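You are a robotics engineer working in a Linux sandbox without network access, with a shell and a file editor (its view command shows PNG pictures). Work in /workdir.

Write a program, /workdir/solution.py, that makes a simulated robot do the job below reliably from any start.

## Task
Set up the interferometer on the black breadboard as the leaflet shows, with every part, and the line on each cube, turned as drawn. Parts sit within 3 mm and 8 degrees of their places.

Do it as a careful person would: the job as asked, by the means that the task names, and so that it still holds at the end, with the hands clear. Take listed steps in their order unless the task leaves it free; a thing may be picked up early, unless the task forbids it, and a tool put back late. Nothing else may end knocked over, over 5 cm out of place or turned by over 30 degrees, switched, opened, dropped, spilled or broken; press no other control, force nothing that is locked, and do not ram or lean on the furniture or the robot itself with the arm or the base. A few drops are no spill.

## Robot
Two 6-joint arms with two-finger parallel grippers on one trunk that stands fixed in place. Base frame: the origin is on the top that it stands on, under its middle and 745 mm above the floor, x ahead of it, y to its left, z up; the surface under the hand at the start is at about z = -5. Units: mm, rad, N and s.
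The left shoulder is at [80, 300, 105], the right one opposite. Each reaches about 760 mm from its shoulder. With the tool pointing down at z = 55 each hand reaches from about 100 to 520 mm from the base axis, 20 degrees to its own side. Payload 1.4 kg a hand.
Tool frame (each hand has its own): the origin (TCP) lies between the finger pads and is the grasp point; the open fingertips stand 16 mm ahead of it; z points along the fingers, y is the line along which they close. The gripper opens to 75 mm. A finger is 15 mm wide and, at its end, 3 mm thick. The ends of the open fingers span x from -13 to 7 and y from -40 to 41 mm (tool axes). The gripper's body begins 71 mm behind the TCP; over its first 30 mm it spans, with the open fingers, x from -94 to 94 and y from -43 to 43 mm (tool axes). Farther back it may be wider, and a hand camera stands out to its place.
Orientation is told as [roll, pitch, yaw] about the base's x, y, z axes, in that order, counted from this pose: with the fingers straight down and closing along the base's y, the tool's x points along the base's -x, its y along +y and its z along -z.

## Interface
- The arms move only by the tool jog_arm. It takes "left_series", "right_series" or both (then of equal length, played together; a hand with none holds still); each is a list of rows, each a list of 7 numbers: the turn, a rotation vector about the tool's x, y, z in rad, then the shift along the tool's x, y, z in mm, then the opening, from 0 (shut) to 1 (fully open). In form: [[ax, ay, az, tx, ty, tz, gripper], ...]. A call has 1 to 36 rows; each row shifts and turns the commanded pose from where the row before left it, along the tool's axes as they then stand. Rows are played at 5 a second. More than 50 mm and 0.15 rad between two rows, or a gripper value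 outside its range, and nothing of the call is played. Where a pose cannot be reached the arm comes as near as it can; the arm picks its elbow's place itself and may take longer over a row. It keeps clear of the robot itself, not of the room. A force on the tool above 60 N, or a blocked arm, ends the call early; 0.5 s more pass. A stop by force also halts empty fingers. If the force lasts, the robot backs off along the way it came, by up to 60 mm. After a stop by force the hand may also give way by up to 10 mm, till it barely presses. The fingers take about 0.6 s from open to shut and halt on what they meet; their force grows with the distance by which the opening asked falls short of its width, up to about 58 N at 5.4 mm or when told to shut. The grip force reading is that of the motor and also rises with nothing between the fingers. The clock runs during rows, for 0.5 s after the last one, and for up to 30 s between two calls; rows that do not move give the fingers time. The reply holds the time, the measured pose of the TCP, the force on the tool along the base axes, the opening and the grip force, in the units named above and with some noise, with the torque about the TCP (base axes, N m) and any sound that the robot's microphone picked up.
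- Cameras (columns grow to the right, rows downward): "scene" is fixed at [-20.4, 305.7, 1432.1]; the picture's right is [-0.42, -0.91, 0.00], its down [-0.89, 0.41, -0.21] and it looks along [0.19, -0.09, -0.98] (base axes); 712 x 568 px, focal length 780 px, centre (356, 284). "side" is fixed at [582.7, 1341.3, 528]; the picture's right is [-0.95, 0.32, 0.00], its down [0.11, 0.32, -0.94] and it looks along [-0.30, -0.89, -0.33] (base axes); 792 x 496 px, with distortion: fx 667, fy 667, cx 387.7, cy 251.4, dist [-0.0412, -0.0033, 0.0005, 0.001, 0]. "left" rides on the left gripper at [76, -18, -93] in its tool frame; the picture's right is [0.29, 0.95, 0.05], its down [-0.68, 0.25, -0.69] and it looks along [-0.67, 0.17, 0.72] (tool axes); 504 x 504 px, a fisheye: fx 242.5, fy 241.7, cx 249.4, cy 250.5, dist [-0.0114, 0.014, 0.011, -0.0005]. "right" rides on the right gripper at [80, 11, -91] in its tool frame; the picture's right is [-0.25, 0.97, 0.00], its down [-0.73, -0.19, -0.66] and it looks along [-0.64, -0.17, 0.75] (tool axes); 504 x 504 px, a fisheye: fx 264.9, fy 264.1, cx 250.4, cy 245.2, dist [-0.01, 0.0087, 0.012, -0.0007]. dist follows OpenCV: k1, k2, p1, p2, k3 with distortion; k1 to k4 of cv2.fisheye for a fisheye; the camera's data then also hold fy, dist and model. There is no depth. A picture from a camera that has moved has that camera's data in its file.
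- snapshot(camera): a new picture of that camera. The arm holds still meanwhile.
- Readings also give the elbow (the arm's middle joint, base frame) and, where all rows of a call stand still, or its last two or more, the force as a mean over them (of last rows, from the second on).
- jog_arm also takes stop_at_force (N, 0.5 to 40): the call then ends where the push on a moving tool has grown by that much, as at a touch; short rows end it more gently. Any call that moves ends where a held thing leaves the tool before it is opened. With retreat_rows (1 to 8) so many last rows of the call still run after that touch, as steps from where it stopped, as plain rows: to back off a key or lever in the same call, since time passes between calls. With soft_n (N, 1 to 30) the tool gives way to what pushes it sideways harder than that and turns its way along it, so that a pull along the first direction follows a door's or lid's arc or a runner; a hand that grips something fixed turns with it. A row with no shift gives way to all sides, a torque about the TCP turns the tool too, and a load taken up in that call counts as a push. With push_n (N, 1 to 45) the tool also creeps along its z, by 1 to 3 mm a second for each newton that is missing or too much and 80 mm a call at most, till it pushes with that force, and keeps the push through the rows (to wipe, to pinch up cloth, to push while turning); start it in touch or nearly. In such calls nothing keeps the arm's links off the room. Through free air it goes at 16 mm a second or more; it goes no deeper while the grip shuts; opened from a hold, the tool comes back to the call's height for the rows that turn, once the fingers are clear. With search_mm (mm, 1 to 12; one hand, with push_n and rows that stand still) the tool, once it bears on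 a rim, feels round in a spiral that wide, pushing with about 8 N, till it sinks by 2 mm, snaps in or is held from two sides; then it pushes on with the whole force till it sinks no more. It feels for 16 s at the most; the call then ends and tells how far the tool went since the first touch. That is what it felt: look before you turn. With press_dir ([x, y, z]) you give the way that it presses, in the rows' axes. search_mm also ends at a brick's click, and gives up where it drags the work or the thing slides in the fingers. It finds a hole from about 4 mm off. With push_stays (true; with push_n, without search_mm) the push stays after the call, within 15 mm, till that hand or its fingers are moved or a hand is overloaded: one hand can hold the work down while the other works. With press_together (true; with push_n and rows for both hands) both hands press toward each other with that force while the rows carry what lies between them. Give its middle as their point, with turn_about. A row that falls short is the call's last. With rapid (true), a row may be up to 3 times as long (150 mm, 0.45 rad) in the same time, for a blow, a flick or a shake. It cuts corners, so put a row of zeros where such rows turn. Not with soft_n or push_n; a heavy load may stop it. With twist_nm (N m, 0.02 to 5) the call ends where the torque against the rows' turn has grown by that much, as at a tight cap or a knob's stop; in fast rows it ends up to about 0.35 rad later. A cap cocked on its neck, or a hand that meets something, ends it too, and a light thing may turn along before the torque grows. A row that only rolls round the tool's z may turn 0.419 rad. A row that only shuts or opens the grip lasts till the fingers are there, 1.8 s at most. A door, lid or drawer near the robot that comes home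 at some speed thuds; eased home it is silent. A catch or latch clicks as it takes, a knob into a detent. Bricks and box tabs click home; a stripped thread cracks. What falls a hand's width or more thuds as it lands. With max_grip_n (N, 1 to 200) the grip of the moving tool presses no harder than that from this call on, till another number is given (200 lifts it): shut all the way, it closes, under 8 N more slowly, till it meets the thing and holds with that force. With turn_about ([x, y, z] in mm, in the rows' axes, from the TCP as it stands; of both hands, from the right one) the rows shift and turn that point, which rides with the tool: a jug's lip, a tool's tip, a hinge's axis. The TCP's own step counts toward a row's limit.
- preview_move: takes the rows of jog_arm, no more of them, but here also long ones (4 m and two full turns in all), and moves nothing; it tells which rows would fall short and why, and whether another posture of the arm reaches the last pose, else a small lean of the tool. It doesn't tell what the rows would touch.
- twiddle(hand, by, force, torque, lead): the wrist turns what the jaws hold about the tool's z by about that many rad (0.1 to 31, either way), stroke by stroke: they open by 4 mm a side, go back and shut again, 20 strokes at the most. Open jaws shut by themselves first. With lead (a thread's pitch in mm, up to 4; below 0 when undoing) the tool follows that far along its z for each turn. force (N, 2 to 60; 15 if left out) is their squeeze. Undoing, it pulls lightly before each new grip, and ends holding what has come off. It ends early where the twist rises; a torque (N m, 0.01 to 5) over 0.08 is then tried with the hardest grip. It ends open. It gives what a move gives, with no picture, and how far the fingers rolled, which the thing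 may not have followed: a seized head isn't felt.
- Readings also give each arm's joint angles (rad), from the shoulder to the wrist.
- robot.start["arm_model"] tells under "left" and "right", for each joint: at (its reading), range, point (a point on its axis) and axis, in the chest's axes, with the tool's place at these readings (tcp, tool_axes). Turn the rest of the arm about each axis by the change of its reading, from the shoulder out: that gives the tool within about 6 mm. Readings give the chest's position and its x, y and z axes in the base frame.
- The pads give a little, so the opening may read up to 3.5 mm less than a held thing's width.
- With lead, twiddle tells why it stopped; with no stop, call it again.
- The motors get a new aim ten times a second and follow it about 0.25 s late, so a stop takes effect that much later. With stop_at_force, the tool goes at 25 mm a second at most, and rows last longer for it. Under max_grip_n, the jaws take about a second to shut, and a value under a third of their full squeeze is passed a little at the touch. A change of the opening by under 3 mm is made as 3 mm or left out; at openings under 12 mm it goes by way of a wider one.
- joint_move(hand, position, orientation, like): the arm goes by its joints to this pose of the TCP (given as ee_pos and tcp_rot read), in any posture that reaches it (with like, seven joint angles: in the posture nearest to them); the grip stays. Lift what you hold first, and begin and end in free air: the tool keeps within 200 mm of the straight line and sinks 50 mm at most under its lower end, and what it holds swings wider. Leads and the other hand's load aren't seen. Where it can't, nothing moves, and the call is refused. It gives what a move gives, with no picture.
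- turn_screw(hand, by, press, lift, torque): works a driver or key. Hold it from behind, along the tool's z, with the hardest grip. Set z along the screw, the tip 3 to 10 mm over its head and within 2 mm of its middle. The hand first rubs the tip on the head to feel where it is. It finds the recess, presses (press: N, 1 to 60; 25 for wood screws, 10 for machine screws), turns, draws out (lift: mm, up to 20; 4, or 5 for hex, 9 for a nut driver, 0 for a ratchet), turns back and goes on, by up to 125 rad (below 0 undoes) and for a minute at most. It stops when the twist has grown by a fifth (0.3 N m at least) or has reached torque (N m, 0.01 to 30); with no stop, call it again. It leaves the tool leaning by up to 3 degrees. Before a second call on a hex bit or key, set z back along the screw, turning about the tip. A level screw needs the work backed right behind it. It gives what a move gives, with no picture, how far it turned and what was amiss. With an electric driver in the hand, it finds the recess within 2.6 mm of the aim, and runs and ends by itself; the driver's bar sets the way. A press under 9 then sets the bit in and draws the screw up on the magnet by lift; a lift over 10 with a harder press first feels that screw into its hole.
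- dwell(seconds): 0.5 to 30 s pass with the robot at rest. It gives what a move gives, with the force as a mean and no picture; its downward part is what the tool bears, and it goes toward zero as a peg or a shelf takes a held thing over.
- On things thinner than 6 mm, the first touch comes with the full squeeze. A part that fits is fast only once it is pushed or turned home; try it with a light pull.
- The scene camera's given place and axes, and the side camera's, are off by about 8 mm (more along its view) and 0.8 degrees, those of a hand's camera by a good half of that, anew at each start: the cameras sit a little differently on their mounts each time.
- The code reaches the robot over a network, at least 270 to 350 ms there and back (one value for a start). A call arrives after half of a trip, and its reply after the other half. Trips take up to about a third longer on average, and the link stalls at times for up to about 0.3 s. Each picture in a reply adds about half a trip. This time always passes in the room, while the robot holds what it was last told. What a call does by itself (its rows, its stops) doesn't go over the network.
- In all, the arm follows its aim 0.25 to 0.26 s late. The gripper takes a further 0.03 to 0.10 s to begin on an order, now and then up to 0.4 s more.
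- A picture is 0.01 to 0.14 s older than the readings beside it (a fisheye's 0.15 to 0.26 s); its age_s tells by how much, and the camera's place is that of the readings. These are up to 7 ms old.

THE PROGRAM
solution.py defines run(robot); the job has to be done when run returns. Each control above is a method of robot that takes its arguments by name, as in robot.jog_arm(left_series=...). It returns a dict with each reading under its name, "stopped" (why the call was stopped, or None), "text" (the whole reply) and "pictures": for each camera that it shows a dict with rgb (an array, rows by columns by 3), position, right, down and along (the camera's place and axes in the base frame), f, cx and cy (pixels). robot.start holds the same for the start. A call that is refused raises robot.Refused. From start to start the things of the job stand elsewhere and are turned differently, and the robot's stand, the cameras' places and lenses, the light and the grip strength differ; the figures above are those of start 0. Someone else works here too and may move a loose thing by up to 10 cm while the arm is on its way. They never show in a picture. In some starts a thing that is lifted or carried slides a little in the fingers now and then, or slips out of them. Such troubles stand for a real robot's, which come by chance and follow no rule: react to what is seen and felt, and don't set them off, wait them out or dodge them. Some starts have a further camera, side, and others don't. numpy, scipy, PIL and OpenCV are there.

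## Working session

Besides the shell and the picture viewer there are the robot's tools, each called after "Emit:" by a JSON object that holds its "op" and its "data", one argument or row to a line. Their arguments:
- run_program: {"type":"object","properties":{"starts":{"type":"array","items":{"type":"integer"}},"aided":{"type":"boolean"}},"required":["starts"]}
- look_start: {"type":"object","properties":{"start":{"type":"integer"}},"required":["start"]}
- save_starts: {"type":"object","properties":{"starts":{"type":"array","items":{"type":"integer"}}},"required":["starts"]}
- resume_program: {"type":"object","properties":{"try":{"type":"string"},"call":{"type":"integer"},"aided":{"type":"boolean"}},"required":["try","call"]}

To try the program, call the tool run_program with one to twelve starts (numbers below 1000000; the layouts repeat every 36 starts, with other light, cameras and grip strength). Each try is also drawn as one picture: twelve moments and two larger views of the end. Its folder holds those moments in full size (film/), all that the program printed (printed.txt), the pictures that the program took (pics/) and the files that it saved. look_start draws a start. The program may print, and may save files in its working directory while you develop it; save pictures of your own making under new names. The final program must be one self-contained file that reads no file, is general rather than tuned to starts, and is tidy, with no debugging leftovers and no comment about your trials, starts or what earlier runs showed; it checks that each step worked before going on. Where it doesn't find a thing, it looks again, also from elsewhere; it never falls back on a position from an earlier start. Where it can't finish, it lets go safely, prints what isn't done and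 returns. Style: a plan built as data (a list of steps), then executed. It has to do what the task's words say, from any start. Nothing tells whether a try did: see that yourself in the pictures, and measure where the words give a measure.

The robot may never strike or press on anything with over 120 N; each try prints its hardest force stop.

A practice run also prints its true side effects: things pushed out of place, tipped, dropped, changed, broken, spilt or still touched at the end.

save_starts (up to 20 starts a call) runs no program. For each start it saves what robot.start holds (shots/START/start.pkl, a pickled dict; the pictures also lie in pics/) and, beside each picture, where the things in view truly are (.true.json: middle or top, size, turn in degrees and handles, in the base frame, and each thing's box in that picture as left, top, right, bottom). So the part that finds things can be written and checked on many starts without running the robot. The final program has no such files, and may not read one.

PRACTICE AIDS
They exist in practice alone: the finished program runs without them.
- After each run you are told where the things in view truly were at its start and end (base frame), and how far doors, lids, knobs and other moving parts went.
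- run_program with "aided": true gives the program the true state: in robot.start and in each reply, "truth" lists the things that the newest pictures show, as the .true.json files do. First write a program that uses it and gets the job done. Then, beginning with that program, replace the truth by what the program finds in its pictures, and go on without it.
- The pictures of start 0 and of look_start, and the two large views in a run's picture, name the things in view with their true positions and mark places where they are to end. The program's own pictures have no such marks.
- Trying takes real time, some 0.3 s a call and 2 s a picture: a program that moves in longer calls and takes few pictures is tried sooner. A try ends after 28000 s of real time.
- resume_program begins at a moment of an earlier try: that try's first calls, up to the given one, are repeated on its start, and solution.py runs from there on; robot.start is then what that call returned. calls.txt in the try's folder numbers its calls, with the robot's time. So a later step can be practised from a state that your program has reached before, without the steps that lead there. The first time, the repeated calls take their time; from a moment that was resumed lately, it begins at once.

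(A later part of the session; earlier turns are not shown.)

```bash
cd /workdir && cat src/l_plan.py src/f_match.py src/g_search.py
```

```text
# ---------------------------------------------------------------- the job

# A part's place on the board and its turn, in degrees, in the leaflet's plan; and the part that carries it.
Step = namedtuple("Step", "name x y turn base", defaults=[None])
PLAN = [
    Step("platform", -25, -75, 0),
    Step("platform", 100, 12.5, 0),
    Step("plate holder", 37.5, 12.5, 0),
    Step("trap", 100, 75, -90),
    Step("screen", 162.5, 12.5, 0),
    Step("lens", -87.5, -75, 0),
    Step("laser", -150, -75, 0),
    Step("mirror", 100, -75, 135),
    Step("mirror", -25, 12.5, -45),
    Step("plate", 37.5, 12.5, 0, "plate holder"),
    Step("cube", 100, 12.5, 0, "platform"),
    Step("cube", -25, -75, 0, "platform"),
]
# The heights over the board of floor and rim of what takes a part.
SOCKETS = {None: (HOLDER_FLOOR, HOLDER_TOP), "platform": (61.3, 67), "plate holder": (54, 64.9)}
# How far from its seat, in mm and rad, a part may be measured.
SEATED_WITHIN, TURNED_WITHIN = 2.5, 5 * DEG
# How often a step is tried, and how often it may turn out that no hand can get at its part.
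TRIES, SETBACKS = 11, 3
# What is to be done next: its aim, the parts that may serve with their urgencies, and where one is to go.
Errand = namedtuple("Errand", "aim parts seats")


class Job:
    """Works through the plan, judging each step by where the parts are measured to be."""

    def __init__(self, robot):
        self.bench = Bench(robot)
        self.tries, self.setbacks = Counter(), Counter()

    def seat(self, step):
        """The berth that a step fills; None while the part that is to carry it is missing."""
        bench = self.bench
        T = bench.board @ upright(bench.size * np.array([step.x, step.y, 0]), step.turn * DEG)
        if step.base:
            base = self.seated(Step(step.base, step.x, step.y, 0))
            if not base:
                return None
            T = T @ spin(EZ, wrap(yaw_of(base.pose) - yaw_of(T), base.kind.period))
        floor, rim = bench.size * np.array(SOCKETS[step.base])
        return Berth(T @ shift(z=floor), rim - floor, 0)

    def seated(self, step):
        """The part that sits as this step asks, if any."""
        for part in self.bench.parts:
            if part.kind.name == step.name and self.seat(step):
                gap = inv(self.seat(step).pose) @ part.pose
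                centre = self.bench.size * np.array(part.kind.mark.centre)
                turn = max(lean_of(gap), abs(wrap(yaw_of(gap), part.kind.period)))
                if norm(apply(gap, centre) - centre) < SEATED_WITHIN and turn < TURNED_WITHIN:
                    return part
        return None

    def loose(self, step):
        """The parts that could serve for a step."""
        used = [self.seated(other) for other in PLAN if other.name == step.name]
        return [part for part in self.bench.parts if part.kind.name == step.name and part not in used]

    def with_posts(self):
        """The bench as it will be when all posts are in."""
        bench = copy.copy(self.bench)
        bench.parts = [Part(KINDS[step.name], self.seat(step).pose) for step in PLAN if not step.base]
        return bench

    def urgency(self, part):
        """From 0 to 1: how much a part is in the way of the posts, or in danger of being walled in by them."""
        harder = taking_price(self.with_posts(), part) - taking_price(self.bench, part)
        return max(ramp(self.bench.holder_gap(part), 85, 0), ramp(harder, 4, 24))

    def crowding(self, step, parts):
        """From 0 to 1: how near to a step's place a part of another kind waits."""
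        gaps = [norm(self.bench.on_board(part.pose)[:2, 3] - (step.x, step.y))
                for part in parts if part.kind.name != step.name]
        return ramp(min(gaps, default=85), 85, 0)

    def waiting_places(self, part):
        """Berths on the table from which a part can well be taken when all posts are in."""
        later, free = self.with_posts(), self.bench.free_berths(part, self.bench.room(without=part))
        berths = [Berth(berth.pose @ turn, 0, 0) for berth in free[:8] for turn in standing_turns(part.kind, 45)]
        return sorted(berths, key=lambda berth: taking_price(later, Part(part.kind, berth.pose)))[:8]

    def is_hopeless(self, aim):
        return self.tries[aim] >= TRIES or self.setbacks[aim] >= SETBACKS

    def next_errand(self):
        """The first open step, unless another is urgent; all posts come before what they carry."""
        steps = [step for step in PLAN if self.seat(step) and not self.seated(step) and not self.is_hopeless(step)]
        if not steps:
            return None
        urgency = {part: self.urgency(part) for part in {part for step in PLAN for part in self.loose(step)}}
        step = min(steps, key=lambda step: (
            bool(step.base), self.setbacks[step],
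            self.crowding(step, urgency) - max(map(urgency.get, self.loose(step)), default=0)))
        for part in urgency:
            if not (step.base or part.has_post or self.tries[part]) and urgency[part] > 0.5:
                return Errand(part, {part: 0}, self.waiting_places(part))
        seat, turns = self.seat(step), spin(EZ, np.arange(0, 6.28, KINDS[step.name].period))
        return Errand(step, {part: urgency[part] for part in self.loose(step)},
                      [seat._replace(pose=seat.pose @ turn) for turn in turns])

    def begin_carry(self, errand):
        """Bring a hand over a part for this errand, by the cheapest route that it can start on."""
        routes = [Route(self.bench, part, errand.seats) for part in errand.parts]
        choices = [(grip.price - 20 * errand.parts[route.part], route, grip)
                   for route in routes for grip in route.best_grips()]
        for _, route, grip in sorted(choices, key=lambda choice: choice[0])[:12]:
            carry = Carry(self.bench, route, grip)
            log("==", route.part.kind.name + "!" * int(route.anyhow), grip.arm.hand, grip.price, grip.width, np.arctan2(grip.tool[2, 0], -grip.tool[2, 2]) / DEG, grip.tool[2, 3], route.part.pose[:3, 3])
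            if carry.approach():
                return carry
        raise NoWay("no hand can get at the part" if routes else "a part hasn't been found")

    def attempt(self, errand):
        """Carry a part to one of the errand's seats, or to a berth on the way there."""
        self.tries[errand.aim] += 1
        carry = None
        try:
            carry = self.begin_carry(errand)
            carry.complete()
            if not (carry.part.fallen or carry.refused):
                return
        except Trouble as trouble:
            print(f"Setback: {trouble}.")
            self.setbacks[errand.aim] += not carry
            if isinstance(trouble, NoWay) and errand.parts and not carry and self.setbacks[errand.aim] == 1:
                return
        self.bench.look_again(carry.touched if carry else list(errand.parts))

    def work(self):
        bench = self.bench
        bench.fold_arms()
        bench.calibrate()
        try:
            bench.find_parts()
            while self.next_errand():
                while errand := self.next_errand():
                    self.attempt(errand)
                bench.look_again()
        finally:
            bench.park(bench.room())


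def run(robot):
    job = Job(robot)
    try:
        job.work()
    except (Trouble, robot.Refused) as trouble:
        print(f"Giving up: {trouble}.")
    undone = [f"the {step.name} at ({step.x}, {step.y})" for step in PLAN if not job.seated(step)]
    print("Not done: " + ", ".join(undone) + "." if undone else "All parts are seated as drawn.")
# ---------------------------------------------------------------- fitting shapes to pictures

def visible_features(shape, size, T, view, coarseness=0.03):
    """What the view sees of the shape at T: edge points, their normals in the picture, skin by paint."""
    eye = apply(inv(T), view.T[:3, 3]) / size
    mesh = coarseness * 1.5 ** np.round(np.log(norm(eye)) / np.log(1.5))
    points, along, skin = shape.seen_from(*mesh * np.round(eye / mesh))
    points = apply(T, points * size)
    step = unit(view.project(points + 0.5 * along @ T[:3, :3].T) - view.project(points))
    return points, np.c_[-step[:, 1], step[:, 0]], {paint: apply(T, p * size) for paint, p in skin.items()}


def doubled(normals):
    return np.stack([normals[..., 0] ** 2 - normals[..., 1] ** 2, 2 * normals[..., 0] * normals[..., 1]], -1)


def paint_shares(skin, view):
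    """Each telling paint with its share of the verdict."""
    weights = {paint: len(points) ** 0.3 for paint, points in skin.items() if paint in view.paints}
    return [(paint, weight / sum(weights.values())) for paint, weight in weights.items()]


def verdict(edge, paint):
    return np.maximum(edge + 0.15, 0) / 1.15 * (0.1 + 0.9 * paint ** 1.5)


def match(shape, size, poses, views):
    """How well the views show the shape, from 0 to 1, at each of some poses that differ little."""
    poses = poses.reshape(-1, 4, 4)
    middle = poses[norm(poses - poses.mean(0), axis=(1, 2)).argmin()]
    total, weight = np.zeros(len(poses)), np.zeros(len(poses))
    for view in views:
        points, normals, skin = visible_features(shape, size, middle, view, 0.12)
        if len(points) < 5:
            continue
        to_camera = np.float32(inv(view.T) @ poses @ inv(middle))

        def pixels(p):
            turned = np.float32(p) @ np.swapaxes(to_camera[:, :3, :3], 1, 2)
            return view.lens.project(turned + to_camera[:, None, :3, 3])

        at = pixels(points)
        shown = sample(view.valid, at).mean(1)
        edge = np.sum(sample(view.edges, at) * doubled(normals), 2).mean(1) / (shown + 0.02)
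        paint, known = 0.01, 0.02
        for name, share in paint_shares(skin, view):
            at = pixels(skin[name])
            paint += share * sample(view.paints[name], at).mean(1) / 255
            known += share * sample(view.valid, at).mean(1)
        total += shown * verdict(edge, paint / known)
        weight += shown
    return total / np.maximum(weight, 0.3)


def outline_match(shape, size, T, views):
    """The share of the shape's edges that lie right on edges in the views."""
    hits, count = 0, 5
    for view in views:
        points, normals, _ = visible_features(shape, size, T, view)
        found, weight = nearest_edges(view, points, normals, 2)
        hits += weight @ np.exp(-np.sum((found - view.project(points)) ** 2, 1))
        count += view.shows(points).sum()
    return hits / count


def nearest_edges(view, points, normals, reach):
    """Look along each normal for the picture's edge: its pixel, and a weight from 0 to 1."""
    steps = np.arange(-reach - 0.5, reach + 0.6, 0.5)
    start = view.project(points)
    line = start[:, None] + normals[:, None] * steps[:, None]
    across = doubled(normals)[:, None]
    strength = np.sqrt(np.maximum(np.sum(sample(view.tensor(), line, cv2.INTER_CUBIC)[..., :2] * across, 2), 0))
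    clear = np.sum(sample(view.edges, line) * across, 2)[:, 1:-1]
    peak = (strength[:, 1:-1] >= strength[:, :-2]) & (strength[:, 1:-1] > strength[:, 2:])
    merit = peak * np.maximum(clear, 0) * strength[:, 1:-1] ** 0.3 * np.exp(-(steps[1:-1] / reach) ** 2)
    rows, best = np.arange(len(points)), merit.argmax(1)
    fine = np.clip(peak_offset(*[strength[rows, best + k] for k in range(3)]), -0.5, 0.5)
    weight = (merit[rows, best] > 0) * ramp(clear[rows, best], 0.15, 0.8)
    return start + normals * (steps[best + 1] + 0.5 * fine)[:, None], weight


def refine(shape, size, T, views, freedom, frame=None, reaches=(4, 3, 2, 2, 1.5, 1.5)):
    """Move the pose T until the shape's edges lie on those in the views.

    freedom holds the expected error of T: turns about and shifts along the axes of frame.
    """
    frame = pose(at=T[:3, 3]) if frame is None else frame
    freedom, x = np.asarray(freedom, float), np.zeros(6)

    def moved(x):
        return frame @ nudge(x * freedom) @ inv(frame) @ T

    for reach in reaches:
        now = moved(x)
        trials = moved(x + np.vstack([np.zeros(6), 0.01 * np.eye(6)])) @ inv(now)
        A, b = np.eye(6), -x
        for view in views:
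            points, normals, _ = visible_features(shape, size, now, view)
            if len(points) < 5:
                continue
            found, weight = nearest_edges(view, points, normals, reach)
            gaps = np.sum((view.project(apply(trials, points)) - found) * normals, 2)
            J = (gaps[1:] - gaps[0]) / 0.01
            weight = weight / (1 + (gaps[0] / (0.4 * reach)) ** 2)
            A, b = A + (J * weight) @ J.T, b - J @ (weight * gaps[0])
        x = x + np.linalg.solve(A, b)
    return moved(x)


# ---------------------------------------------------------------- finding parts

def scan(kind, size, views, places, count):
    """Those of the places where the views look most as if such a part stood there."""
    paint, (_, _, height), _, reach = kind.mark
    votes, voters = np.zeros(len(places)), np.full(len(places), 1e-9)
    marks = np.float32(places + EZ * size * height)
    for view in views:
        pixels, distance = view.project(marks), norm(marks - view.T[:3, 3], axis=1)
        gaps = cv2.distanceTransform(np.uint8(view.paints[paint] * (1 - view.bare_table) < 75), cv2.DIST_L2, 3)
        weight = sample(view.valid, pixels) * sight(view.T[:3, 3], marks) * (view.lens.focal[0] / distance) ** 2
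        votes += weight * (sample(gaps, pixels) * distance / view.lens.focal[0] < reach)
        voters += weight
    places = places[votes > 0.55 * voters]
    scores = np.zeros(len(places))
    tiles = (places[:, :2] // 80) @ (1, 100)
    for here in (tiles == tile for tile in np.unique(tiles)):
        near = nearest_views(views, places[here].mean(0) + EZ * size * height, 3)
        scores[here] = np.max([match(kind.shape, size, pose(at=places[here]) @ turn, near)
                               for turn in standing_turns(kind, 22.5)], 0)
    return peaks_among(places, scores, 20, count)


def peaks_among(points, scores, apart, count):
    peaks = []
    while len(peaks) < count and scores.max(initial=0) > 0.1:
        peaks.append(points[scores.argmax()])
        scores[norm(points - peaks[-1], axis=1) < apart] = 0
    return peaks


def standing_turns(kind, step=15):
    return spin(EZ, np.arange(0, kind.period - 1e-6, step * DEG))


def lying_turns(poses, size, step):
    yaws = spin(EZ, np.arange(0, 360, step) * DEG)
    return (yaws[:, None] @ rescaled(poses, size)).reshape(-1, 4, 4)


def nearest_views(views, point, count):
    """The views that show a point best, no two from the same direction."""
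    def detail(view):
        return sight(view.T[:3, 3], point) ** 0.4 * view.lens.focal[0] / norm(view.T[:3, 3] - point)

    chosen = []
    for view in sorted(filter(detail, views[::-1]), key=detail, reverse=True):
        alike = [unit(view.T[:3, 3] - point) @ unit(other.T[:3, 3] - point) > 0.98 for other in chosen]
        if len(chosen) < count and not any(alike) and view.shows(point + grid(*[(-10, 10)] * 3)).all():
            chosen.append(view)
    return chosen


def best_matches(kind, size, views, turns, places, count=1):
    """The best (score, pose) pairs among the given turns, each at the best of the places."""
    found = []
    for turn in turns:
        poses = pose(at=places) @ turn
        scores = match(kind.shape, size, poses, views)
        found.append((scores.max(), poses[scores.argmax()]))
    return sorted(found, key=lambda entry: -entry[0])[:count]


def patch_round(place, reach, step):
    steps = np.arange(-round(reach / step), round(reach / step) + 1) * step
    offsets = grid(steps, steps, [0])
    return place + offsets[norm(offsets, axis=1) < reach + step / 2]


def fit_resting(kind, size, views, turns, place, reach):
    """Pose of a part that rests within reach of a place, in about one of these turns."""
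    fits = [refine(kind.shape, size, T, views, (0, 0, 0.2, 4, 4, 0), pose(at=place), (3, 2, 1.5))
            for _, T in best_matches(kind, size, views, turns, patch_round(place, reach, 2), 3 + len(turns) // 25)]
    return max(fits, key=lambda fit: match(kind.shape, size, fit, views)[0])


def fit_near(kind, size, views, T, reach):
    """Pose of a part that may have been shifted within reach of T, and turned a little."""
    turns = spin(EZ, np.arange(-12, 13, 4) * DEG) @ pose(turn_of(T))
    fits = [refine(kind.shape, size, start, views, (0, 0, 0.1, reach / 3, reach / 3, 0.5), reaches=(3, 2, 1.5, 1.5))
            for _, start in [(0, T)] + best_matches(kind, size, views, turns, patch_round(T[:3, 3], reach, 1), 2)]
    return max(fits, key=lambda fit: outline_match(kind.shape, size, fit, views))


def fit_held(kind, size, view, T, downs, leeway):
    """Pose, in the tool frame, of a part that was at T and may since have rolled, or slid one of these ways."""
    moves = nudge(grid(np.arange(-8, 9, 2) * DEG, [0], [0], [0], [0], np.arange(-6, 16, 1.5)))
    fits = []
    for frame in spin(EY, downs):
        starts = frame @ moves @ inv(frame) @ T
        fits += [refine(kind.shape, size, start, [view], (0.015, 0, 0.01, leeway, 0.3, 1.5), frame, (3, 2, 1.5, 1.5))
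                 for start in [T, *starts[np.argsort(-match(kind.shape, size, starts, [view]))[:8]]]]
    return max(fits, key=lambda fit: outline_match(kind.shape, size, fit, [view])
               * (1 - 0.12 * ramp(norm(fit - T), 1, 6)))


def find_blobs(paint, radius, views, points, odds, count):
    """Those of the points where, given some odds for each, the views best agree on a lump of this paint and radius."""
    votes, voters = np.zeros(len(points)), np.full(len(points), 0.5)
    for view in views:
        sums = cv2.integral(view.paints[paint] * ((view.bare_table == 0) | (paint == "tinge")), sdepth=cv2.CV_32F) / 255
        scale = view.lens.focal[0] / norm(points - view.T[:3, 3], axis=1)
        seen = view.shows(points) & (scale > 0.4) & (scale < 2)
        pixels, scale = view.project(points[seen]), scale[seen]
        corners = grid((-1, 1), (-1, 1))
        inner, outer = (sample(sums, pixels[:, None] + half[:, None, None] * corners, border=cv2.BORDER_REPLICATE)
                        @ (1, -1, -1, 1) / (4 * half ** 2) for half in (radius * scale, 2 * radius * scale))
        votes[seen] += scale * np.maximum(inner - outer, 0) ** 0.3
        voters[seen] += scale
    scores = votes / voters + odds
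    points, scores = points[scores > 0.2], scores[scores > 0.2]
    around = KDTree(points).query_ball_point(points, 9)
    return peaks_among(points, scores * [s >= scores[near].max() for s, near in zip(scores, around)], 12, count)


def fit_tumbled(kind, size, views, place):
    """Pose of a part that lies anyhow, with its mark near a place."""
    chance = np.random.default_rng(0)
    centred = pose(at=-size * np.array(kind.mark.centre))
    turns = pose(Rotation.random(int(350 * kind.period), chance).as_rotvec()) @ centred
    found = best_matches(kind, size, views, turns, place + grid(*[(-4, 0, 4)] * 3), 60)
    for spread, count in ((1, 40), (0.7, 20), (0.4, 6)):
        trials = [about(place, nudge(chance.normal(0, spread * np.repeat([0.12, 2.5], 3), (250, 6)))) @ T
                  for _, T in found]
        scores = [match(kind.shape, size, poses, views) for poses in trials]
        found = sorted([(s.max(), poses[s.argmax()]) for s, poses in zip(scores, trials)], key=lambda e: -e[0])[:count]
    fits = [refine(kind.shape, size, T, views, np.repeat([0.1, 3], 3), pose(at=place)) for _, T in found]
    return max(fits, key=lambda T: outline_match(kind.shape, size, T, views) * match(kind.shape, size, T, views)[0])
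```

```bash
cd /workdir && cat src/i_bench.py; ls runs | tail -8; ls runs/043* | head -30
```

```text
# ---------------------------------------------------------------- the bench

HOLDER_TOP, HOLDER_FLOOR = 38, 4
HOLDER = Shape(pillar((0, HOLDER_TOP), 12.5, "black"), box(10, (-21, -12), (22, 32), "black"))
HOLDERS = [(-150, -75), (-87.5, -75), (-25, -75), (100, -75), (-25, 12.5), (37.5, 12.5), (100, 12.5),
           (162.5, 12.5), (100, 75)]
# How far a stand lifts the parts that come in one.
STAND_FLOORS = {"screen": 4, "plate": 5}


def spread_out(points, count):
    """Indices of some of the points, as far from each other as can be."""
    chosen = [norm(points - points.mean(0), axis=1).argmin()]
    while len(chosen) < min(count, len(points)):
        chosen.append(norm(points[:, None] - points[chosen], axis=2).min(1).argmax())
    return chosen


class Part:
    def __init__(self, kind, pose):
        self.kind, self.pose = kind, pose
        self.has_post = "steel" in kind.shape.paints

    @property
    def fallen(self):
        return lean_of(self.pose) > 0.3


class Bench:
    """The arms, the board and the things around them, as far as they have been measured."""

    def __init__(self, robot):
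        self.robot = robot
        self.arms = [Arm(robot, hand) for hand in ("left", "right")]
        self.scene_pose = camera_pose(robot.start["pictures"]["scene"])
        self.overviews = [View(robot.start["pictures"]["scene"], self.scene_pose)]
        self.views, self.parts, self.failed_grips = [], [], []
        self.board, self.size, self.table, self.backdrop = None, 1.0, 0.0, None

    def overview(self):
        view = View(self.robot.snapshot(camera="scene")["pictures"]["scene"], self.scene_pose)
        self.views, self.overviews = [view], self.overviews[:2] + [view]
        return view

    def fold_arms(self):
        for arm in self.arms:
            arm.asked_opening = FULL_OPENING
            arm.follow(eased(np.array([arm.angles, np.r_[arm.angles[0], arm.rest[1:]], arm.rest])))

    def park(self, room, but=None):
        """Fold the arms out of the way; one that is hemmed in rises first."""
        for arm in 3 * self.arms:
            if arm is not but and np.abs(arm.angles - arm.rest).max() > 0.1:
                try:
                    arm.travel(room, arm.rest)
                except Trouble:
                    arm.rise(50)

    def visit(self, arm, q):
        """Bring the open hand to a viewpoint, if it has a way there."""
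        self.park(self.blind_room, but=arm)
        arm.asked_opening = FULL_OPENING
        try:
            arm.travel(self.blind_room, q)
        except Trouble:
            return False
        return True

    def on_board(self, T):
        return rescaled(inv(self.board) @ T, 1 / self.size)

    def holder_gap(self, part):
        return norm(self.on_board(part.pose)[:2, 3] - HOLDERS, axis=1).min()

    def drift(self, view):
        """The small motion from where the arm reckons its view to be to where the board's holes put it."""
        seen = sight_board_closely(view, self.on_board(view.T), 4)
        if not seen:
            return np.eye(4)
        return fuse(view.T, ARM_NOISE, self.board @ rescaled(seen.camera, self.size), seen.spread) @ inv(view.T)

    def set_board(self, board, size):
        self.board, self.size = board, size
        self.table = board[2, 3] - BOARD_THICK * size
        self.backdrop = backdrop([self.overviews[0], self.overviews[-1]], board, size, self.table)
        self.blind_room = Room(self.table, [np.maximum(heights, PART_HEIGHT + 10) for heights in self.backdrop])

    def room(self, without=None):
        """The obstacles, less the one part that the hand is to touch."""
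        things = [(HOLDER, self.board @ shift(x * self.size, y * self.size)) for x, y in HOLDERS]
        things += [(part.kind.shape, part.pose) for part in self.parts if part is not without]
        maps = [heights.copy() for heights in self.backdrop]
        if without:
            own = self.around(without, 32)
            if without.fallen:
                under = np.zeros(own.shape, np.float32)
                for outline in self.outlines(without):
                    raise_to(under, outline, 1)
                own = cv2.dilate(under, disc(14)) > 0
            for heights in maps[1:]:
                heights[own] = maps[0][own]
        outlines = [apply(T, self.size * outline) for shape, T in things for outline in shape.outlines]
        return Room(self.table, maps, outlines)

    def middle(self, part):
        return apply(part.pose, self.size * part.kind.shape.middle)

    def mark(self, part):
        return apply(part.pose, self.size * np.array(part.kind.mark.centre))

    def outlines(self, part):
        return [apply(part.pose, self.size * outline) for outline in part.kind.shape.outlines]

    def views_of(self, part, count=4):
        return nearest_views(self.views, self.mark(part), count)

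    def find_board(self):
        """Find the board roughly; returns how the scene camera sees it."""
        for _ in range(3):
            view = self.overview()
            for board, size in find_board(view):
                sighting = sight_board(view, rescaled(inv(board) @ view.T, 1 / size))
                if sighting:
                    self.set_board(board, size)
                    return sighting
        raise Trouble("the breadboard isn't in sight")

    def board_viewpoints(self, arm, count):
        """Joint angles, unlike each other, from which the hand's camera sees many holes well."""
        holes = apply(self.board, on_plane(grid(range(-7, 8), range(-3, 4))) * PITCH * self.size)
        shown, eyes = arm.would_see(arm.viewpoints, holes)
        offsets = holes - eyes
        q = arm.viewpoints[np.sum(shown & (np.sum(offsets ** 2, 2) < -480 * offsets[..., 2]), 1) >= 22]
        q = q[arm.risk(self.blind_room, q) == 0]
        return sorted(q[spread_out(q, count)], key=lambda angles: angles[5]) if len(q) >= count else []

    def calibrate(self):
        """Measure the board and the errors of the arms and cameras. An arm that can't see it stays idle."""
        from_above = self.find_board()
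        taken = []
        for arm in self.arms:
            for q in self.board_viewpoints(arm, 14):
                if self.visit(arm, q):
                    view = arm.look()
                    taken.append((arm, arm.angles, view, sight_board(view, self.on_board(view.T))))
        self.park(self.blind_room)
        sightings = [(arm.hand, q, seen) for arm, q, _, seen in taken if seen]
        self.arms = [arm for arm in self.arms if sum(hand == arm.hand for hand, _, _ in sightings) >= 6]
        if not self.arms:
            raise Trouble("the hands' cameras don't make out the breadboard")
        board, size, misfit = calibrate({arm.hand: arm.model for arm in self.arms}, sightings, self.board, self.size)
        if misfit > 4:
            raise Trouble("the arms' readings don't agree with their pictures")
        measured = board @ rescaled(from_above.camera, size)
        self.scene_pose = fuse(self.scene_pose, SCENE_NOISE, measured, from_above.spread)
        for view in self.overviews:
            view.T = self.scene_pose
        for arm, q, view, _ in taken:
            view.T = arm.model.tool(q) @ arm.model.mount
            self.views += [view] if arm in self.arms else []
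        self.set_board(board, size)

    @cached_property
    def work_area(self):
        """The cells on the table that an arm can reach."""
        table = cv2.morphologyEx(np.uint8(self.backdrop[1] == 0), cv2.MORPH_CLOSE, disc(130),
                                 borderType=cv2.BORDER_REPLICATE)
        reach = np.min([norm(CELLS[..., :2] - arm.foot[:2, 3], axis=-1) for arm in self.arms], 0)
        return (((cv2.dilate(table, disc(60)) > 0) | (reach < 200)) & (reach < 700)
                & (self.backdrop[0] < 2 * BOARD_THICK))

    def survey(self, points, times, least):
        """Take close pictures until no further one would show at least so many points that lack some."""
        points = np.float32(points)
        shown, eyes = (np.concatenate(c) for c in zip(*[arm.would_see(arm.viewpoints, points) for arm in self.arms]))
        owners = [(arm, q) for arm in self.arms for q in arm.viewpoints]
        worth = shown * sight(eyes, points) * ramp(norm(points - eyes, axis=2), 440, 230)
        directions = unit(points - eyes)
        lacking, chosen = np.full(len(points), times), []

        def count(seen, direction):
            lacking[seen] -= 1
            worth[(np.einsum("vpk,pk->vp", directions, direction) > 0.93) & seen] = 0

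        for view in self.views:
            eye = np.float32(view.T[:3, 3])
            count(view.shows(points) & (norm(points - eye, axis=1) < 400 * sight(eye, points)), unit(points - eye))
        for _ in range(400):
            gains = worth @ np.float32(lacking > 0)
            best = gains.argmax()
            if gains[best] < least or len(chosen) >= 24:
                break
            arm, q = owners[best]
            if arm.risk(self.blind_room, q, hand_points(FULL_OPENING, arm.model.mount)) == 0:
                chosen.append((arm, q))
                count(worth[best] > 0.2, directions[best])
            worth[best] = 0
        for arm, q in sorted(chosen, key=lambda entry: (entry[0].side, -entry[0].side * entry[1][0])):
            if self.visit(arm, q):
                view = arm.look()
                self.views.append(view.at(self.drift(view) @ view.T))

    def places(self, cells):
        """Points on the table, or on the board where that lies."""
        return CELLS[cells] + np.outer(self.table + self.backdrop[0][cells], EZ)

    def standing(self, kind, cells):
        """Parts of a kind that may stand on these cells."""
        places = self.places(cells) + EZ * self.size * STAND_FLOORS.get(kind.name, 0)
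        for place in scan(kind, self.size, self.views, places, 6):
            views = nearest_views(self.views, place + EZ * self.size * kind.mark.centre[2], 6)
            yield Part(kind, fit_resting(kind, self.size, views, standing_turns(kind), place, 4))

    def lumps(self, kind, cells):
        """Points over these cells where the mark of such a part may be, apart from those of known parts."""
        places = self.places(cells)
        places = places[np.unique(places[:, :2] // 5, axis=0, return_index=True)[1]]
        points = np.float32(places[:, None] + grid([0], [0], range(3, 100, 5))).reshape(-1, 3)
        known = [self.mark(part) for part in self.parts if part.kind.name == kind.name]
        overview = self.overviews[-1]
        fresh = cv2.GaussianBlur(self.unexplained() * (overview.bare_table == 0), (0, 0), 4)
        odds = 0.4 * sample(fresh, overview.project(points)) * ramp(points[:, 2] - self.table, 70, 30)
        blobs = find_blobs(kind.mark.paint, self.size * kind.mark.radius, self.views, points, odds, 10)
        return [point for point in blobs if all(norm(point - mark) > 15 for mark in known)]

    def lying(self, kind, cells):
        """Parts of a kind that may have fallen over on these cells."""
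        look = FALLEN_CUBE if kind.name == "cube" else kind
        turns = lying_turns(kind.shape.lying_poses, self.size, 10)
        turns = pose(at=-apply(turns, self.size * np.array(look.mark.centre)) * (1, 1, 0)) @ turns
        for place in self.lumps(look, cells):
            views = nearest_views(self.views, place, 4)
            if len(views) < 3:
                continue
            ground = np.r_[place[:2], self.table + sample(self.backdrop[0], to_cells(place), cv2.INTER_NEAREST)]
            flat = Part(kind, fit_resting(look, self.size, views, turns, ground, 12))
            free = Part(kind, fit_tumbled(kind, self.size, views, place)) if look is kind else flat
            part = free if self.merit(free) > 1.2 * self.merit(flat) else flat
            yield part
            if self.merit(part) > 3:
                return

    def presence(self, part, views):
        """How well the views bear out a part's outline; it is still there if this passes one."""
        return outline_match(part.kind.shape, self.size, part.pose, views) / (0.17 if part.fallen else 0.25)

    def unexplained(self):
        """One where the overview is no longer as it was at first, and shows no known part."""
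        overview = self.overviews[-1]
        known = np.zeros_like(overview.bare_table)
        for part in self.parts:
            for outline in self.outlines(part):
                cv2.fillConvexPoly(known, cv2.convexHull(np.int32(overview.project(outline))), 1)
        return overview.changes(self.overviews[1]) * (cv2.dilate(known, np.ones((5, 5))) == 0)

    def novelty(self, part):
        """The share of a part that lies where the overview has changed unaccountably."""
        skin = apply(part.pose, self.size * part.kind.shape.skin)
        return sample(self.unexplained(), self.overviews[-1].project(skin)).mean()

    def merit(self, part):
        """How well the views show a part that isn't known yet; it counts as found if this passes one."""
        views = self.views_of(part, 5)
        faint = part.fallen and part.kind.name == "cube"
        shape = (FALLEN_CUBE if faint else part.kind).shape
        seen = match(shape, self.size, part.pose, views)[0] * outline_match(shape, self.size, part.pose, views)
        bounds = (0.15, 0.05) if part.fallen else (0.09, 0.07)
        needed = np.interp(self.novelty(part) + 0.3 * faint, (0.55, 0.85), bounds)
        return seen * min(1, 0.25 + len(views) / 4) / needed

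    def overlap(self, part, other):
        skin = apply(inv(other.pose) @ part.pose, self.size * part.kind.shape.skin) / self.size
        return np.mean(other.kind.shape.distance(skin) < 1) > 0.45 or norm(self.middle(part) - self.middle(other)) < 15

    def admit(self, found):
        """Of these parts, add the best seen that are missing, can lie as they seem to, and overlap no other."""
        for part in sorted(found, key=self.merit, reverse=True):
            log("admit", part.kind.name, self.merit(part), self.novelty(part), self.middle(part), lean_of(part.pose) / DEG, any(self.overlap(part, other) for other in self.parts), self.is_borne(part)) if self.merit(part) > 0.6 else 0
            if (self.merit(part) > 1 and part.kind in self.missing()
                    and not any(self.overlap(part, other) for other in self.parts) and self.is_borne(part)):
                self.parts.append(part)

    def take_stock(self, cells):
        self.admit([entry for kind in self.missing() for entry in self.standing(kind, cells)])

    def missing(self):
        return [kind for kind in KINDS.values() if sum(part.kind is kind for part in self.parts) < kind.count]

    def spots(self, cells):
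        """A few points that stand for whatever is on these cells."""
        places = self.places(cells)
        tiles = np.unique(places[:, :2] // 45, axis=0, return_inverse=True)[1].ravel()
        return np.reshape([places[tiles == tile].mean(0) for tile in np.unique(tiles)], (-1, 3)) + 40 * EZ

    def find_parts(self):
        covered = self.work_area & (self.backdrop[1] > self.backdrop[0])
        self.survey(self.spots(covered), 2, 2.5)
        self.take_stock(ndimage.binary_dilation(covered, iterations=4))
        self.search(self.work_area)

    def is_borne(self, part):
        """Whether a part would rest on something, and neither float nor sink into it."""
        points = np.vstack(self.outlines(part)) - self.table * EZ
        sure, likely = (sample(heights, to_cells(points), cv2.INTER_NEAREST)
                        for heights in (self.backdrop[0], self.room().maps[..., 1]))
        return np.percentile(points[:, 2] - sure, 3) > -4 and np.min(points[:, 2] - likely) < 4

    def search(self, cells):
        """Look closely at whatever may be a missing part on these cells, standing or fallen."""
        kinds = self.missing() + [FALLEN_CUBE] * (KINDS["cube"] in self.missing())
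        if kinds:
            self.survey(np.reshape([place for kind in kinds for place in self.lumps(kind, cells)], (-1, 3)), 3, 0.3)
            log("search", self, cells)
            self.take_stock(cells)
        for kind in self.missing():
            self.admit(self.lying(kind, cells))

    def confirm(self, part):
        """Measure a part again in the newest views, and forget it if it isn't there."""
        views, shape = self.views_of(part), part.kind.shape
        part.pose = fit_near(part.kind, self.size, views, part.pose, 3)
        if part.kind.name == "cube":
            part.pose = max(part.pose @ spin(EZ, [0, np.pi / 2]), key=lambda T: match(shape, self.size, T, views)[0])
        elif part.fallen:
            free = refine(shape, self.size, part.pose, views, np.repeat([0.1, 3], 3), pose(at=self.middle(part)))
            if self.merit(Part(part.kind, free)) > 1.2 * self.merit(part):
                part.pose = free
        log("confirm", part.kind.name, [match(shape, self.size, part.pose, views)[0] * 10, self.presence(part, views), len(views)], self.on_board(part.pose))
        if self.presence(part, views) < 1:
            self.parts.remove(part)

    def around(self, part, radius):
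        return norm(CELLS[..., :2] - np.float32(self.middle(part)[:2]), axis=-1) < radius

    def is_laden(self, part):
        """Whether a part carries another, which hides it and vouches for it."""
        top = apply(part.pose, self.size * part.kind.shape.high[2] * EZ)
        return any(norm(other.pose[:3, 3] - top) < 12 for other in self.parts if not (other.has_post or other.fallen))

    def look_again(self, doubted=()):
        """Measure these parts anew, and all where the overview has changed; seek those that have left their places."""
        self.park(self.room(*doubted[:1]))
        changes = self.overviews[-1].changes(self.overview())
        self.set_board(self.board, self.size)
        pixels = [self.views[0].project(CELLS + np.float32(EZ * (self.table + z))) for z in (5, 35, 70)]
        stirred, cells = (self.work_area & np.any([sample(mask, at) > 0.5 for at in pixels], 0)
                          for mask in (changes, cv2.morphologyEx(changes, cv2.MORPH_OPEN, np.ones((7, 7)))))
        doubted = [part for part in self.parts
                   if (part in doubted or stirred[self.around(part, 20)].any()) and not self.is_laden(part)]
        self.survey(np.vstack([self.spots(cells & (self.backdrop[1] > 0)), *map(self.middle, doubted)]), 2, 0.4)
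        cells = ndimage.binary_dilation(cells, iterations=4)
        for part in doubted:
            self.confirm(part)
            if part not in self.parts:
                cells |= self.work_area & self.around(part, 120)
        self.search(cells)
        if self.missing():
            self.find_parts()

    def free_berths(self, part, room):
        """Where a part may wait for another grip: in a free holder, or on an open stretch of table."""
        berths = []
        if part.has_post:
            for x, y in HOLDERS:
                T = self.board @ pose(at=self.size * np.array([x, y, HOLDER_FLOOR]))
                if all(norm((other.pose - T)[:2, 3]) > 20 for other in self.parts if other is not part):
                    berths.append(Berth(T, self.size * (HOLDER_TOP - HOLDER_FLOOR), 3))
        clear = CELL * cv2.distanceTransform(np.uint8((room.maps[..., 1] == 0) & self.work_area), cv2.DIST_L2, 3)
        roomy = clear > (self.size * part.kind.shape.radius + 15 if part.fallen else 28)
        places, clear = self.places(roomy), clear[roomy]
        reach = np.array([norm(places[:, :2] - arm.foot[:2, 3], axis=1) for arm in self.arms])
        merit = np.minimum(clear, 70) - 0.1 * np.abs(reach - 330).sum(0)
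        hemmed_in = ramp(norm(places[:, :2], axis=1), 200, 100) * part.fallen
        for _ in range(30):
            best = merit.argmax()
            if merit[best] > -np.inf:
                price = 2 if part.kind.name == "cube" else 6 + 100 / clear[best]
                berths.append(Berth(pose(at=places[best]), 0, price + 10 * hemmed_in[best]))
                merit[norm(places - places[best], axis=1) < 50] = -np.inf
        return berths


042_start874
042_start911
042_start948
042_start986
043_start1023
043_start1061
043_start1098
043_start1135
runs/043_start1023:
calls.txt
film
film.png
pics
printed.txt
solution.py

runs/043_start1061:
calls.txt
film
film.png
pics
printed.txt
solution.py

runs/043_start1098:
calls.txt
film
film.png
pics
printed.txt
solution.py

runs/043_start1135:
calls.txt
film
film.png
pics
printed.txt
```

```bash
cd /workdir && cat t88.py; echo ------; cat t87.py; echo ------; cat recorder.py; echo -----; cat devtail.py; echo -----; cat judge.py; cat ed.py; cat runs/043_start1023/printed.txt
```

```text
from tr import *
import sys
for run,hand in (('022_start51','right'),('034_start70','right'),('026_start49','right'),('024_start45','right'),('022_start63','left'),('032_start16','right')):
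    out,B,s,E,M=pickle.load(open(f'b/sight_{run}.pkl','rb'))
    m=ArmModel([60,300 if hand=='left' else -300,105],M[hand]);m.set_errors(E[hand]);print(run,np.round(m.zeros/DEG,1),np.round(E[hand][:2]/DEG,1))
    rows=[]
    for i,h,q,seen in out:
        if h!=hand or not seen: continue
        C=B@rescaled(seen.camera,s)@inv(m.mount);P=m.tool(q);N=shift(*m.foot)@forward(q)
        if norm((C-P)[:3,3])<23: rows.append((i,N[:3,3],q,(C-P)[:3,3],(P-N)[:3,3],(C-N)[:3,3]))
    rows.sort(key=lambda r:-norm(r[3]))
    rest=sorted(rows[5:],key=lambda r:-norm(r[4]))[:4]
    for r in rows[:5]+rest: print('  ',r[0],r[1].round(),np.round(r[2]/DEG).astype(int),'resid',r[3].round(1),'model-read',r[4].round(1),'%.1f'%norm(r[4]),'true-read',r[5].round(1),'%.1f'%norm(r[5]))
------
from tr import *
import sys
run,hand=sys.argv[1:3]
out,B,s,E,M=pickle.load(open(f'b/sight_{run}.pkl','rb'))
m=ArmModel([60,300 if hand=='left' else -300,105],M[hand]);m.set_errors(E[hand]);print(run,s,B[:3,3].round(1),np.round(E[hand][11:]/np.r_[[DEG]*3,1,1,1],1))
for i,h,q,seen in out:
    if h!=hand: continue
    if not seen:
        if i<95: print(i,np.round(q/DEG),'none')
        continue
    C=B@rescaled(seen.camera,s);P=m.tool(q)@m.mount
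    print(i,np.round(q/DEG).astype(int),seen.holes,np.round((C-P)[:3,3],1),np.round(turn_of(C@inv(P))/DEG,1))
------
import pickle
class Rec:
    def __init__(s,robot):
        s.r=robot;s.start=robot.start;s.Refused=robot.Refused;s.log=[('start',{},robot.start)]
    def __getattr__(s,n):
        def f(**k):
            r=getattr(s.r,n)(**k);s.log.append((n,k,r));return r
        return f
    def save(s): pickle.dump(s.log,open('log.pkl','wb'))
-----


import time,traceback,sys,resource
np.set_printoptions(precision=2,suppress=True,linewidth=190)
def show(T): x=nudge_of(T);return np.r_[x[:3]/DEG,x[3:]]
ROB=[None];DUMP=[];LOG=[];_print=print
SEARCH=[]
def log(*a):
    if a[0]=='search': b=a[1];SEARCH.append(dict(i=len(ROB[0].log)-1,views=[(v.index,v.T,v.covered) for v in b.views],over=[(v.index,v.T,()) for v in b.overviews],parts=[(p.kind.name,p.pose) for p in b.parts],cells=np.packbits(a[2]),arms=[x.hand for x in b.arms]));return
    def f(x):
        if isinstance(x,str): return x
        x=np.asarray(x,float)
        if x.shape==(4,4): x=show(x)
        return '['+' '.join(f'{v:.1f}' for v in x)+']' if x.size>1 else f'{x.item():.2f}'
    LOG.append(' '.join([str(len(ROB[0].log)-1),*map(f,a)]));open('log.txt','a').write(LOG[-1]+'\n')
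def print(*a): log('!!',*a)
def pics_of(views):
    return [(v.index,v.T) for v in views]
_init=View.__init__
def _vi(s,*a): _init(s,*a);s.index=len(ROB[0].log)-1;s.covered=a[2] if len(a)>2 else ()
View.__init__=_vi
def dumping(name):
    old=globals()[name]
    def f(kind,size,views,*a):
        r=old(kind,size,views,*a);DUMP.append(dict(f=name,i=len(ROB[0].log)-1,kind=kind.name,size=size,views=[(v.index,v.T,v.covered) for v in (views if isinstance(views,list) else [views])],args=a,fit=r,board=JOB[0].bench.board,tools={x.hand:x.tool for x in JOB[0].bench.arms}));return r
    globals()[name]=f
for _n in ('fit_held','fit_near','fit_tumbled'): dumping(_n)
JOB=[None];_ji=Job.__init__
def _j(s,r): JOB[0]=s;_ji(s,r)
Job.__init__=_j
_run=run
def run(robot):
    ROB[0]=robot=Rec(robot)
    try: _run(robot)
    except Exception: print(traceback.format_exc())
    b=JOB[0].bench
    pickle.dump(dict(dump=DUMP,search=SEARCH,board=b.board,size=b.size,scene=b.scene_pose,errors={a.hand:a.model.errors for a in b.arms},parts=[(p.kind.name,p.pose) for p in b.parts]),open('dump.pkl','wb'))
    log('cpu',time.process_time(),'MB',resource.getrusage(0).ru_maxrss/1e3)
    robot.save();_print(LOG[-2][:200],LOG[-1])
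-----
import numpy as np,sys
from scipy.optimize import least_squares
import itertools
# rows: laser, lens, pf, pf, mi, mi, holder, screen, trap, cube, cube, plate : x,y,z,yaw
def judge(name,rows):
    r=np.array(rows,float).reshape(12,4)
    best=None
    for a,b,c in itertools.product((0,1),repeat=3):
        pf=[(-25,-75),(100,12.5)]; mi=[((100,-75),-135),((-25,12.5),45)]
        plan=[((-150,-75),0,360),((-87.5,-75),90,180),(pf[a],0,90),(pf[1-a],0,90),(*mi[b],360),(*mi[1-b],360),((37.5,12.5),90,180),((162.5,12.5),90,180),((100,75),0,360),(pf[c],0,180),(pf[1-c],0,180),((37.5,12.5),90,180)]
        P=np.array([p[0][0]+1j*p[0][1] for p in plan])
        # offsets of the middle from the post axis
        P[0]+=1; P[8]+=-1.2j
        for k in (4,5): P[k]+=-2.7*np.exp(1j*np.radians(plan[k][1]-90))
        Z=r[:,0]+1j*r[:,1]
        m,t=np.linalg.lstsq(np.c_[P,np.ones(12)],Z,None)[0]
        e=np.abs(m*P+t-Z)
        if best is None or e.sum()<best[0].sum():
            yaw=np.degrees(np.angle(m))
            dy=np.array([(r[k,3]-yaw-p[1]+p[2]/2)%p[2]-p[2]/2 for k,p in enumerate(plan)])
            h=np.array([42.5,43.8,31.6,31.6,43.8,43.8,30.5,47,42.2,70,70,73])*abs(m)
            dz=r[:,2]-h; dz-=np.median(dz)
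            best=e,dy,dz,abs(m)
    e,dy,dz,s=best
    print(name,'scale %.3f'%s,'max xy %.1f mm'%e.max(),'max z %.1f mm'%np.abs(dz).max(),'max turn %.1f deg'%np.abs(dy).max(), np.round(dy).astype(int))
for line in open('ends.txt'):
    w=line.split()
    if w: judge(w[0],w[1:])
import re
def sub(f,a,b):
    p='/workdir/src/'+f if not f.startswith('/') else f;s=open(p).read();assert s.count(a)==1,(f,s.count(a),a);open(p,'w').write(s.replace(a,b))
def fn(f,name,new):
    """replace def/class block"""
    p='/workdir/src/'+f;L=open(p).read().split('\n')
    ix=[i for i,l in enumerate(L) if re.match(rf'\s*(def|class) {name}\b',l)];assert len(ix)==1,(name,ix);i=ix[0]
    ind=len(L[i])-len(L[i].lstrip());j=i+1
    while j<len(L) and (not L[j].strip() or len(L[j])-len(L[j].lstrip())>ind): j+=1
    k=j
    while not L[j-1].strip(): j-=1
    if new: L[i:j]=new.strip('\n').split('\n')
    else: L[i:k]=[]
    open(p,'w').write('\n'.join(L))
Setback: the screen isn't where it was expected.
Setback: the mirror isn't where it was expected.
Setback: the mirror isn't where it was expected.
Setback: the mirror isn't where it was expected.
Setback: the mirror isn't where it was expected.
Setback: the mirror isn't where it was expected.
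Setback: something is in the way of the hand at the mirror.
Setback: the mirror isn't where it was expected.
Setback: the left arm was stopped: stopped in row 9 (left hand): the held thing left the tool; the commanded pose is now the measured one.
All parts are seated as drawn.
```

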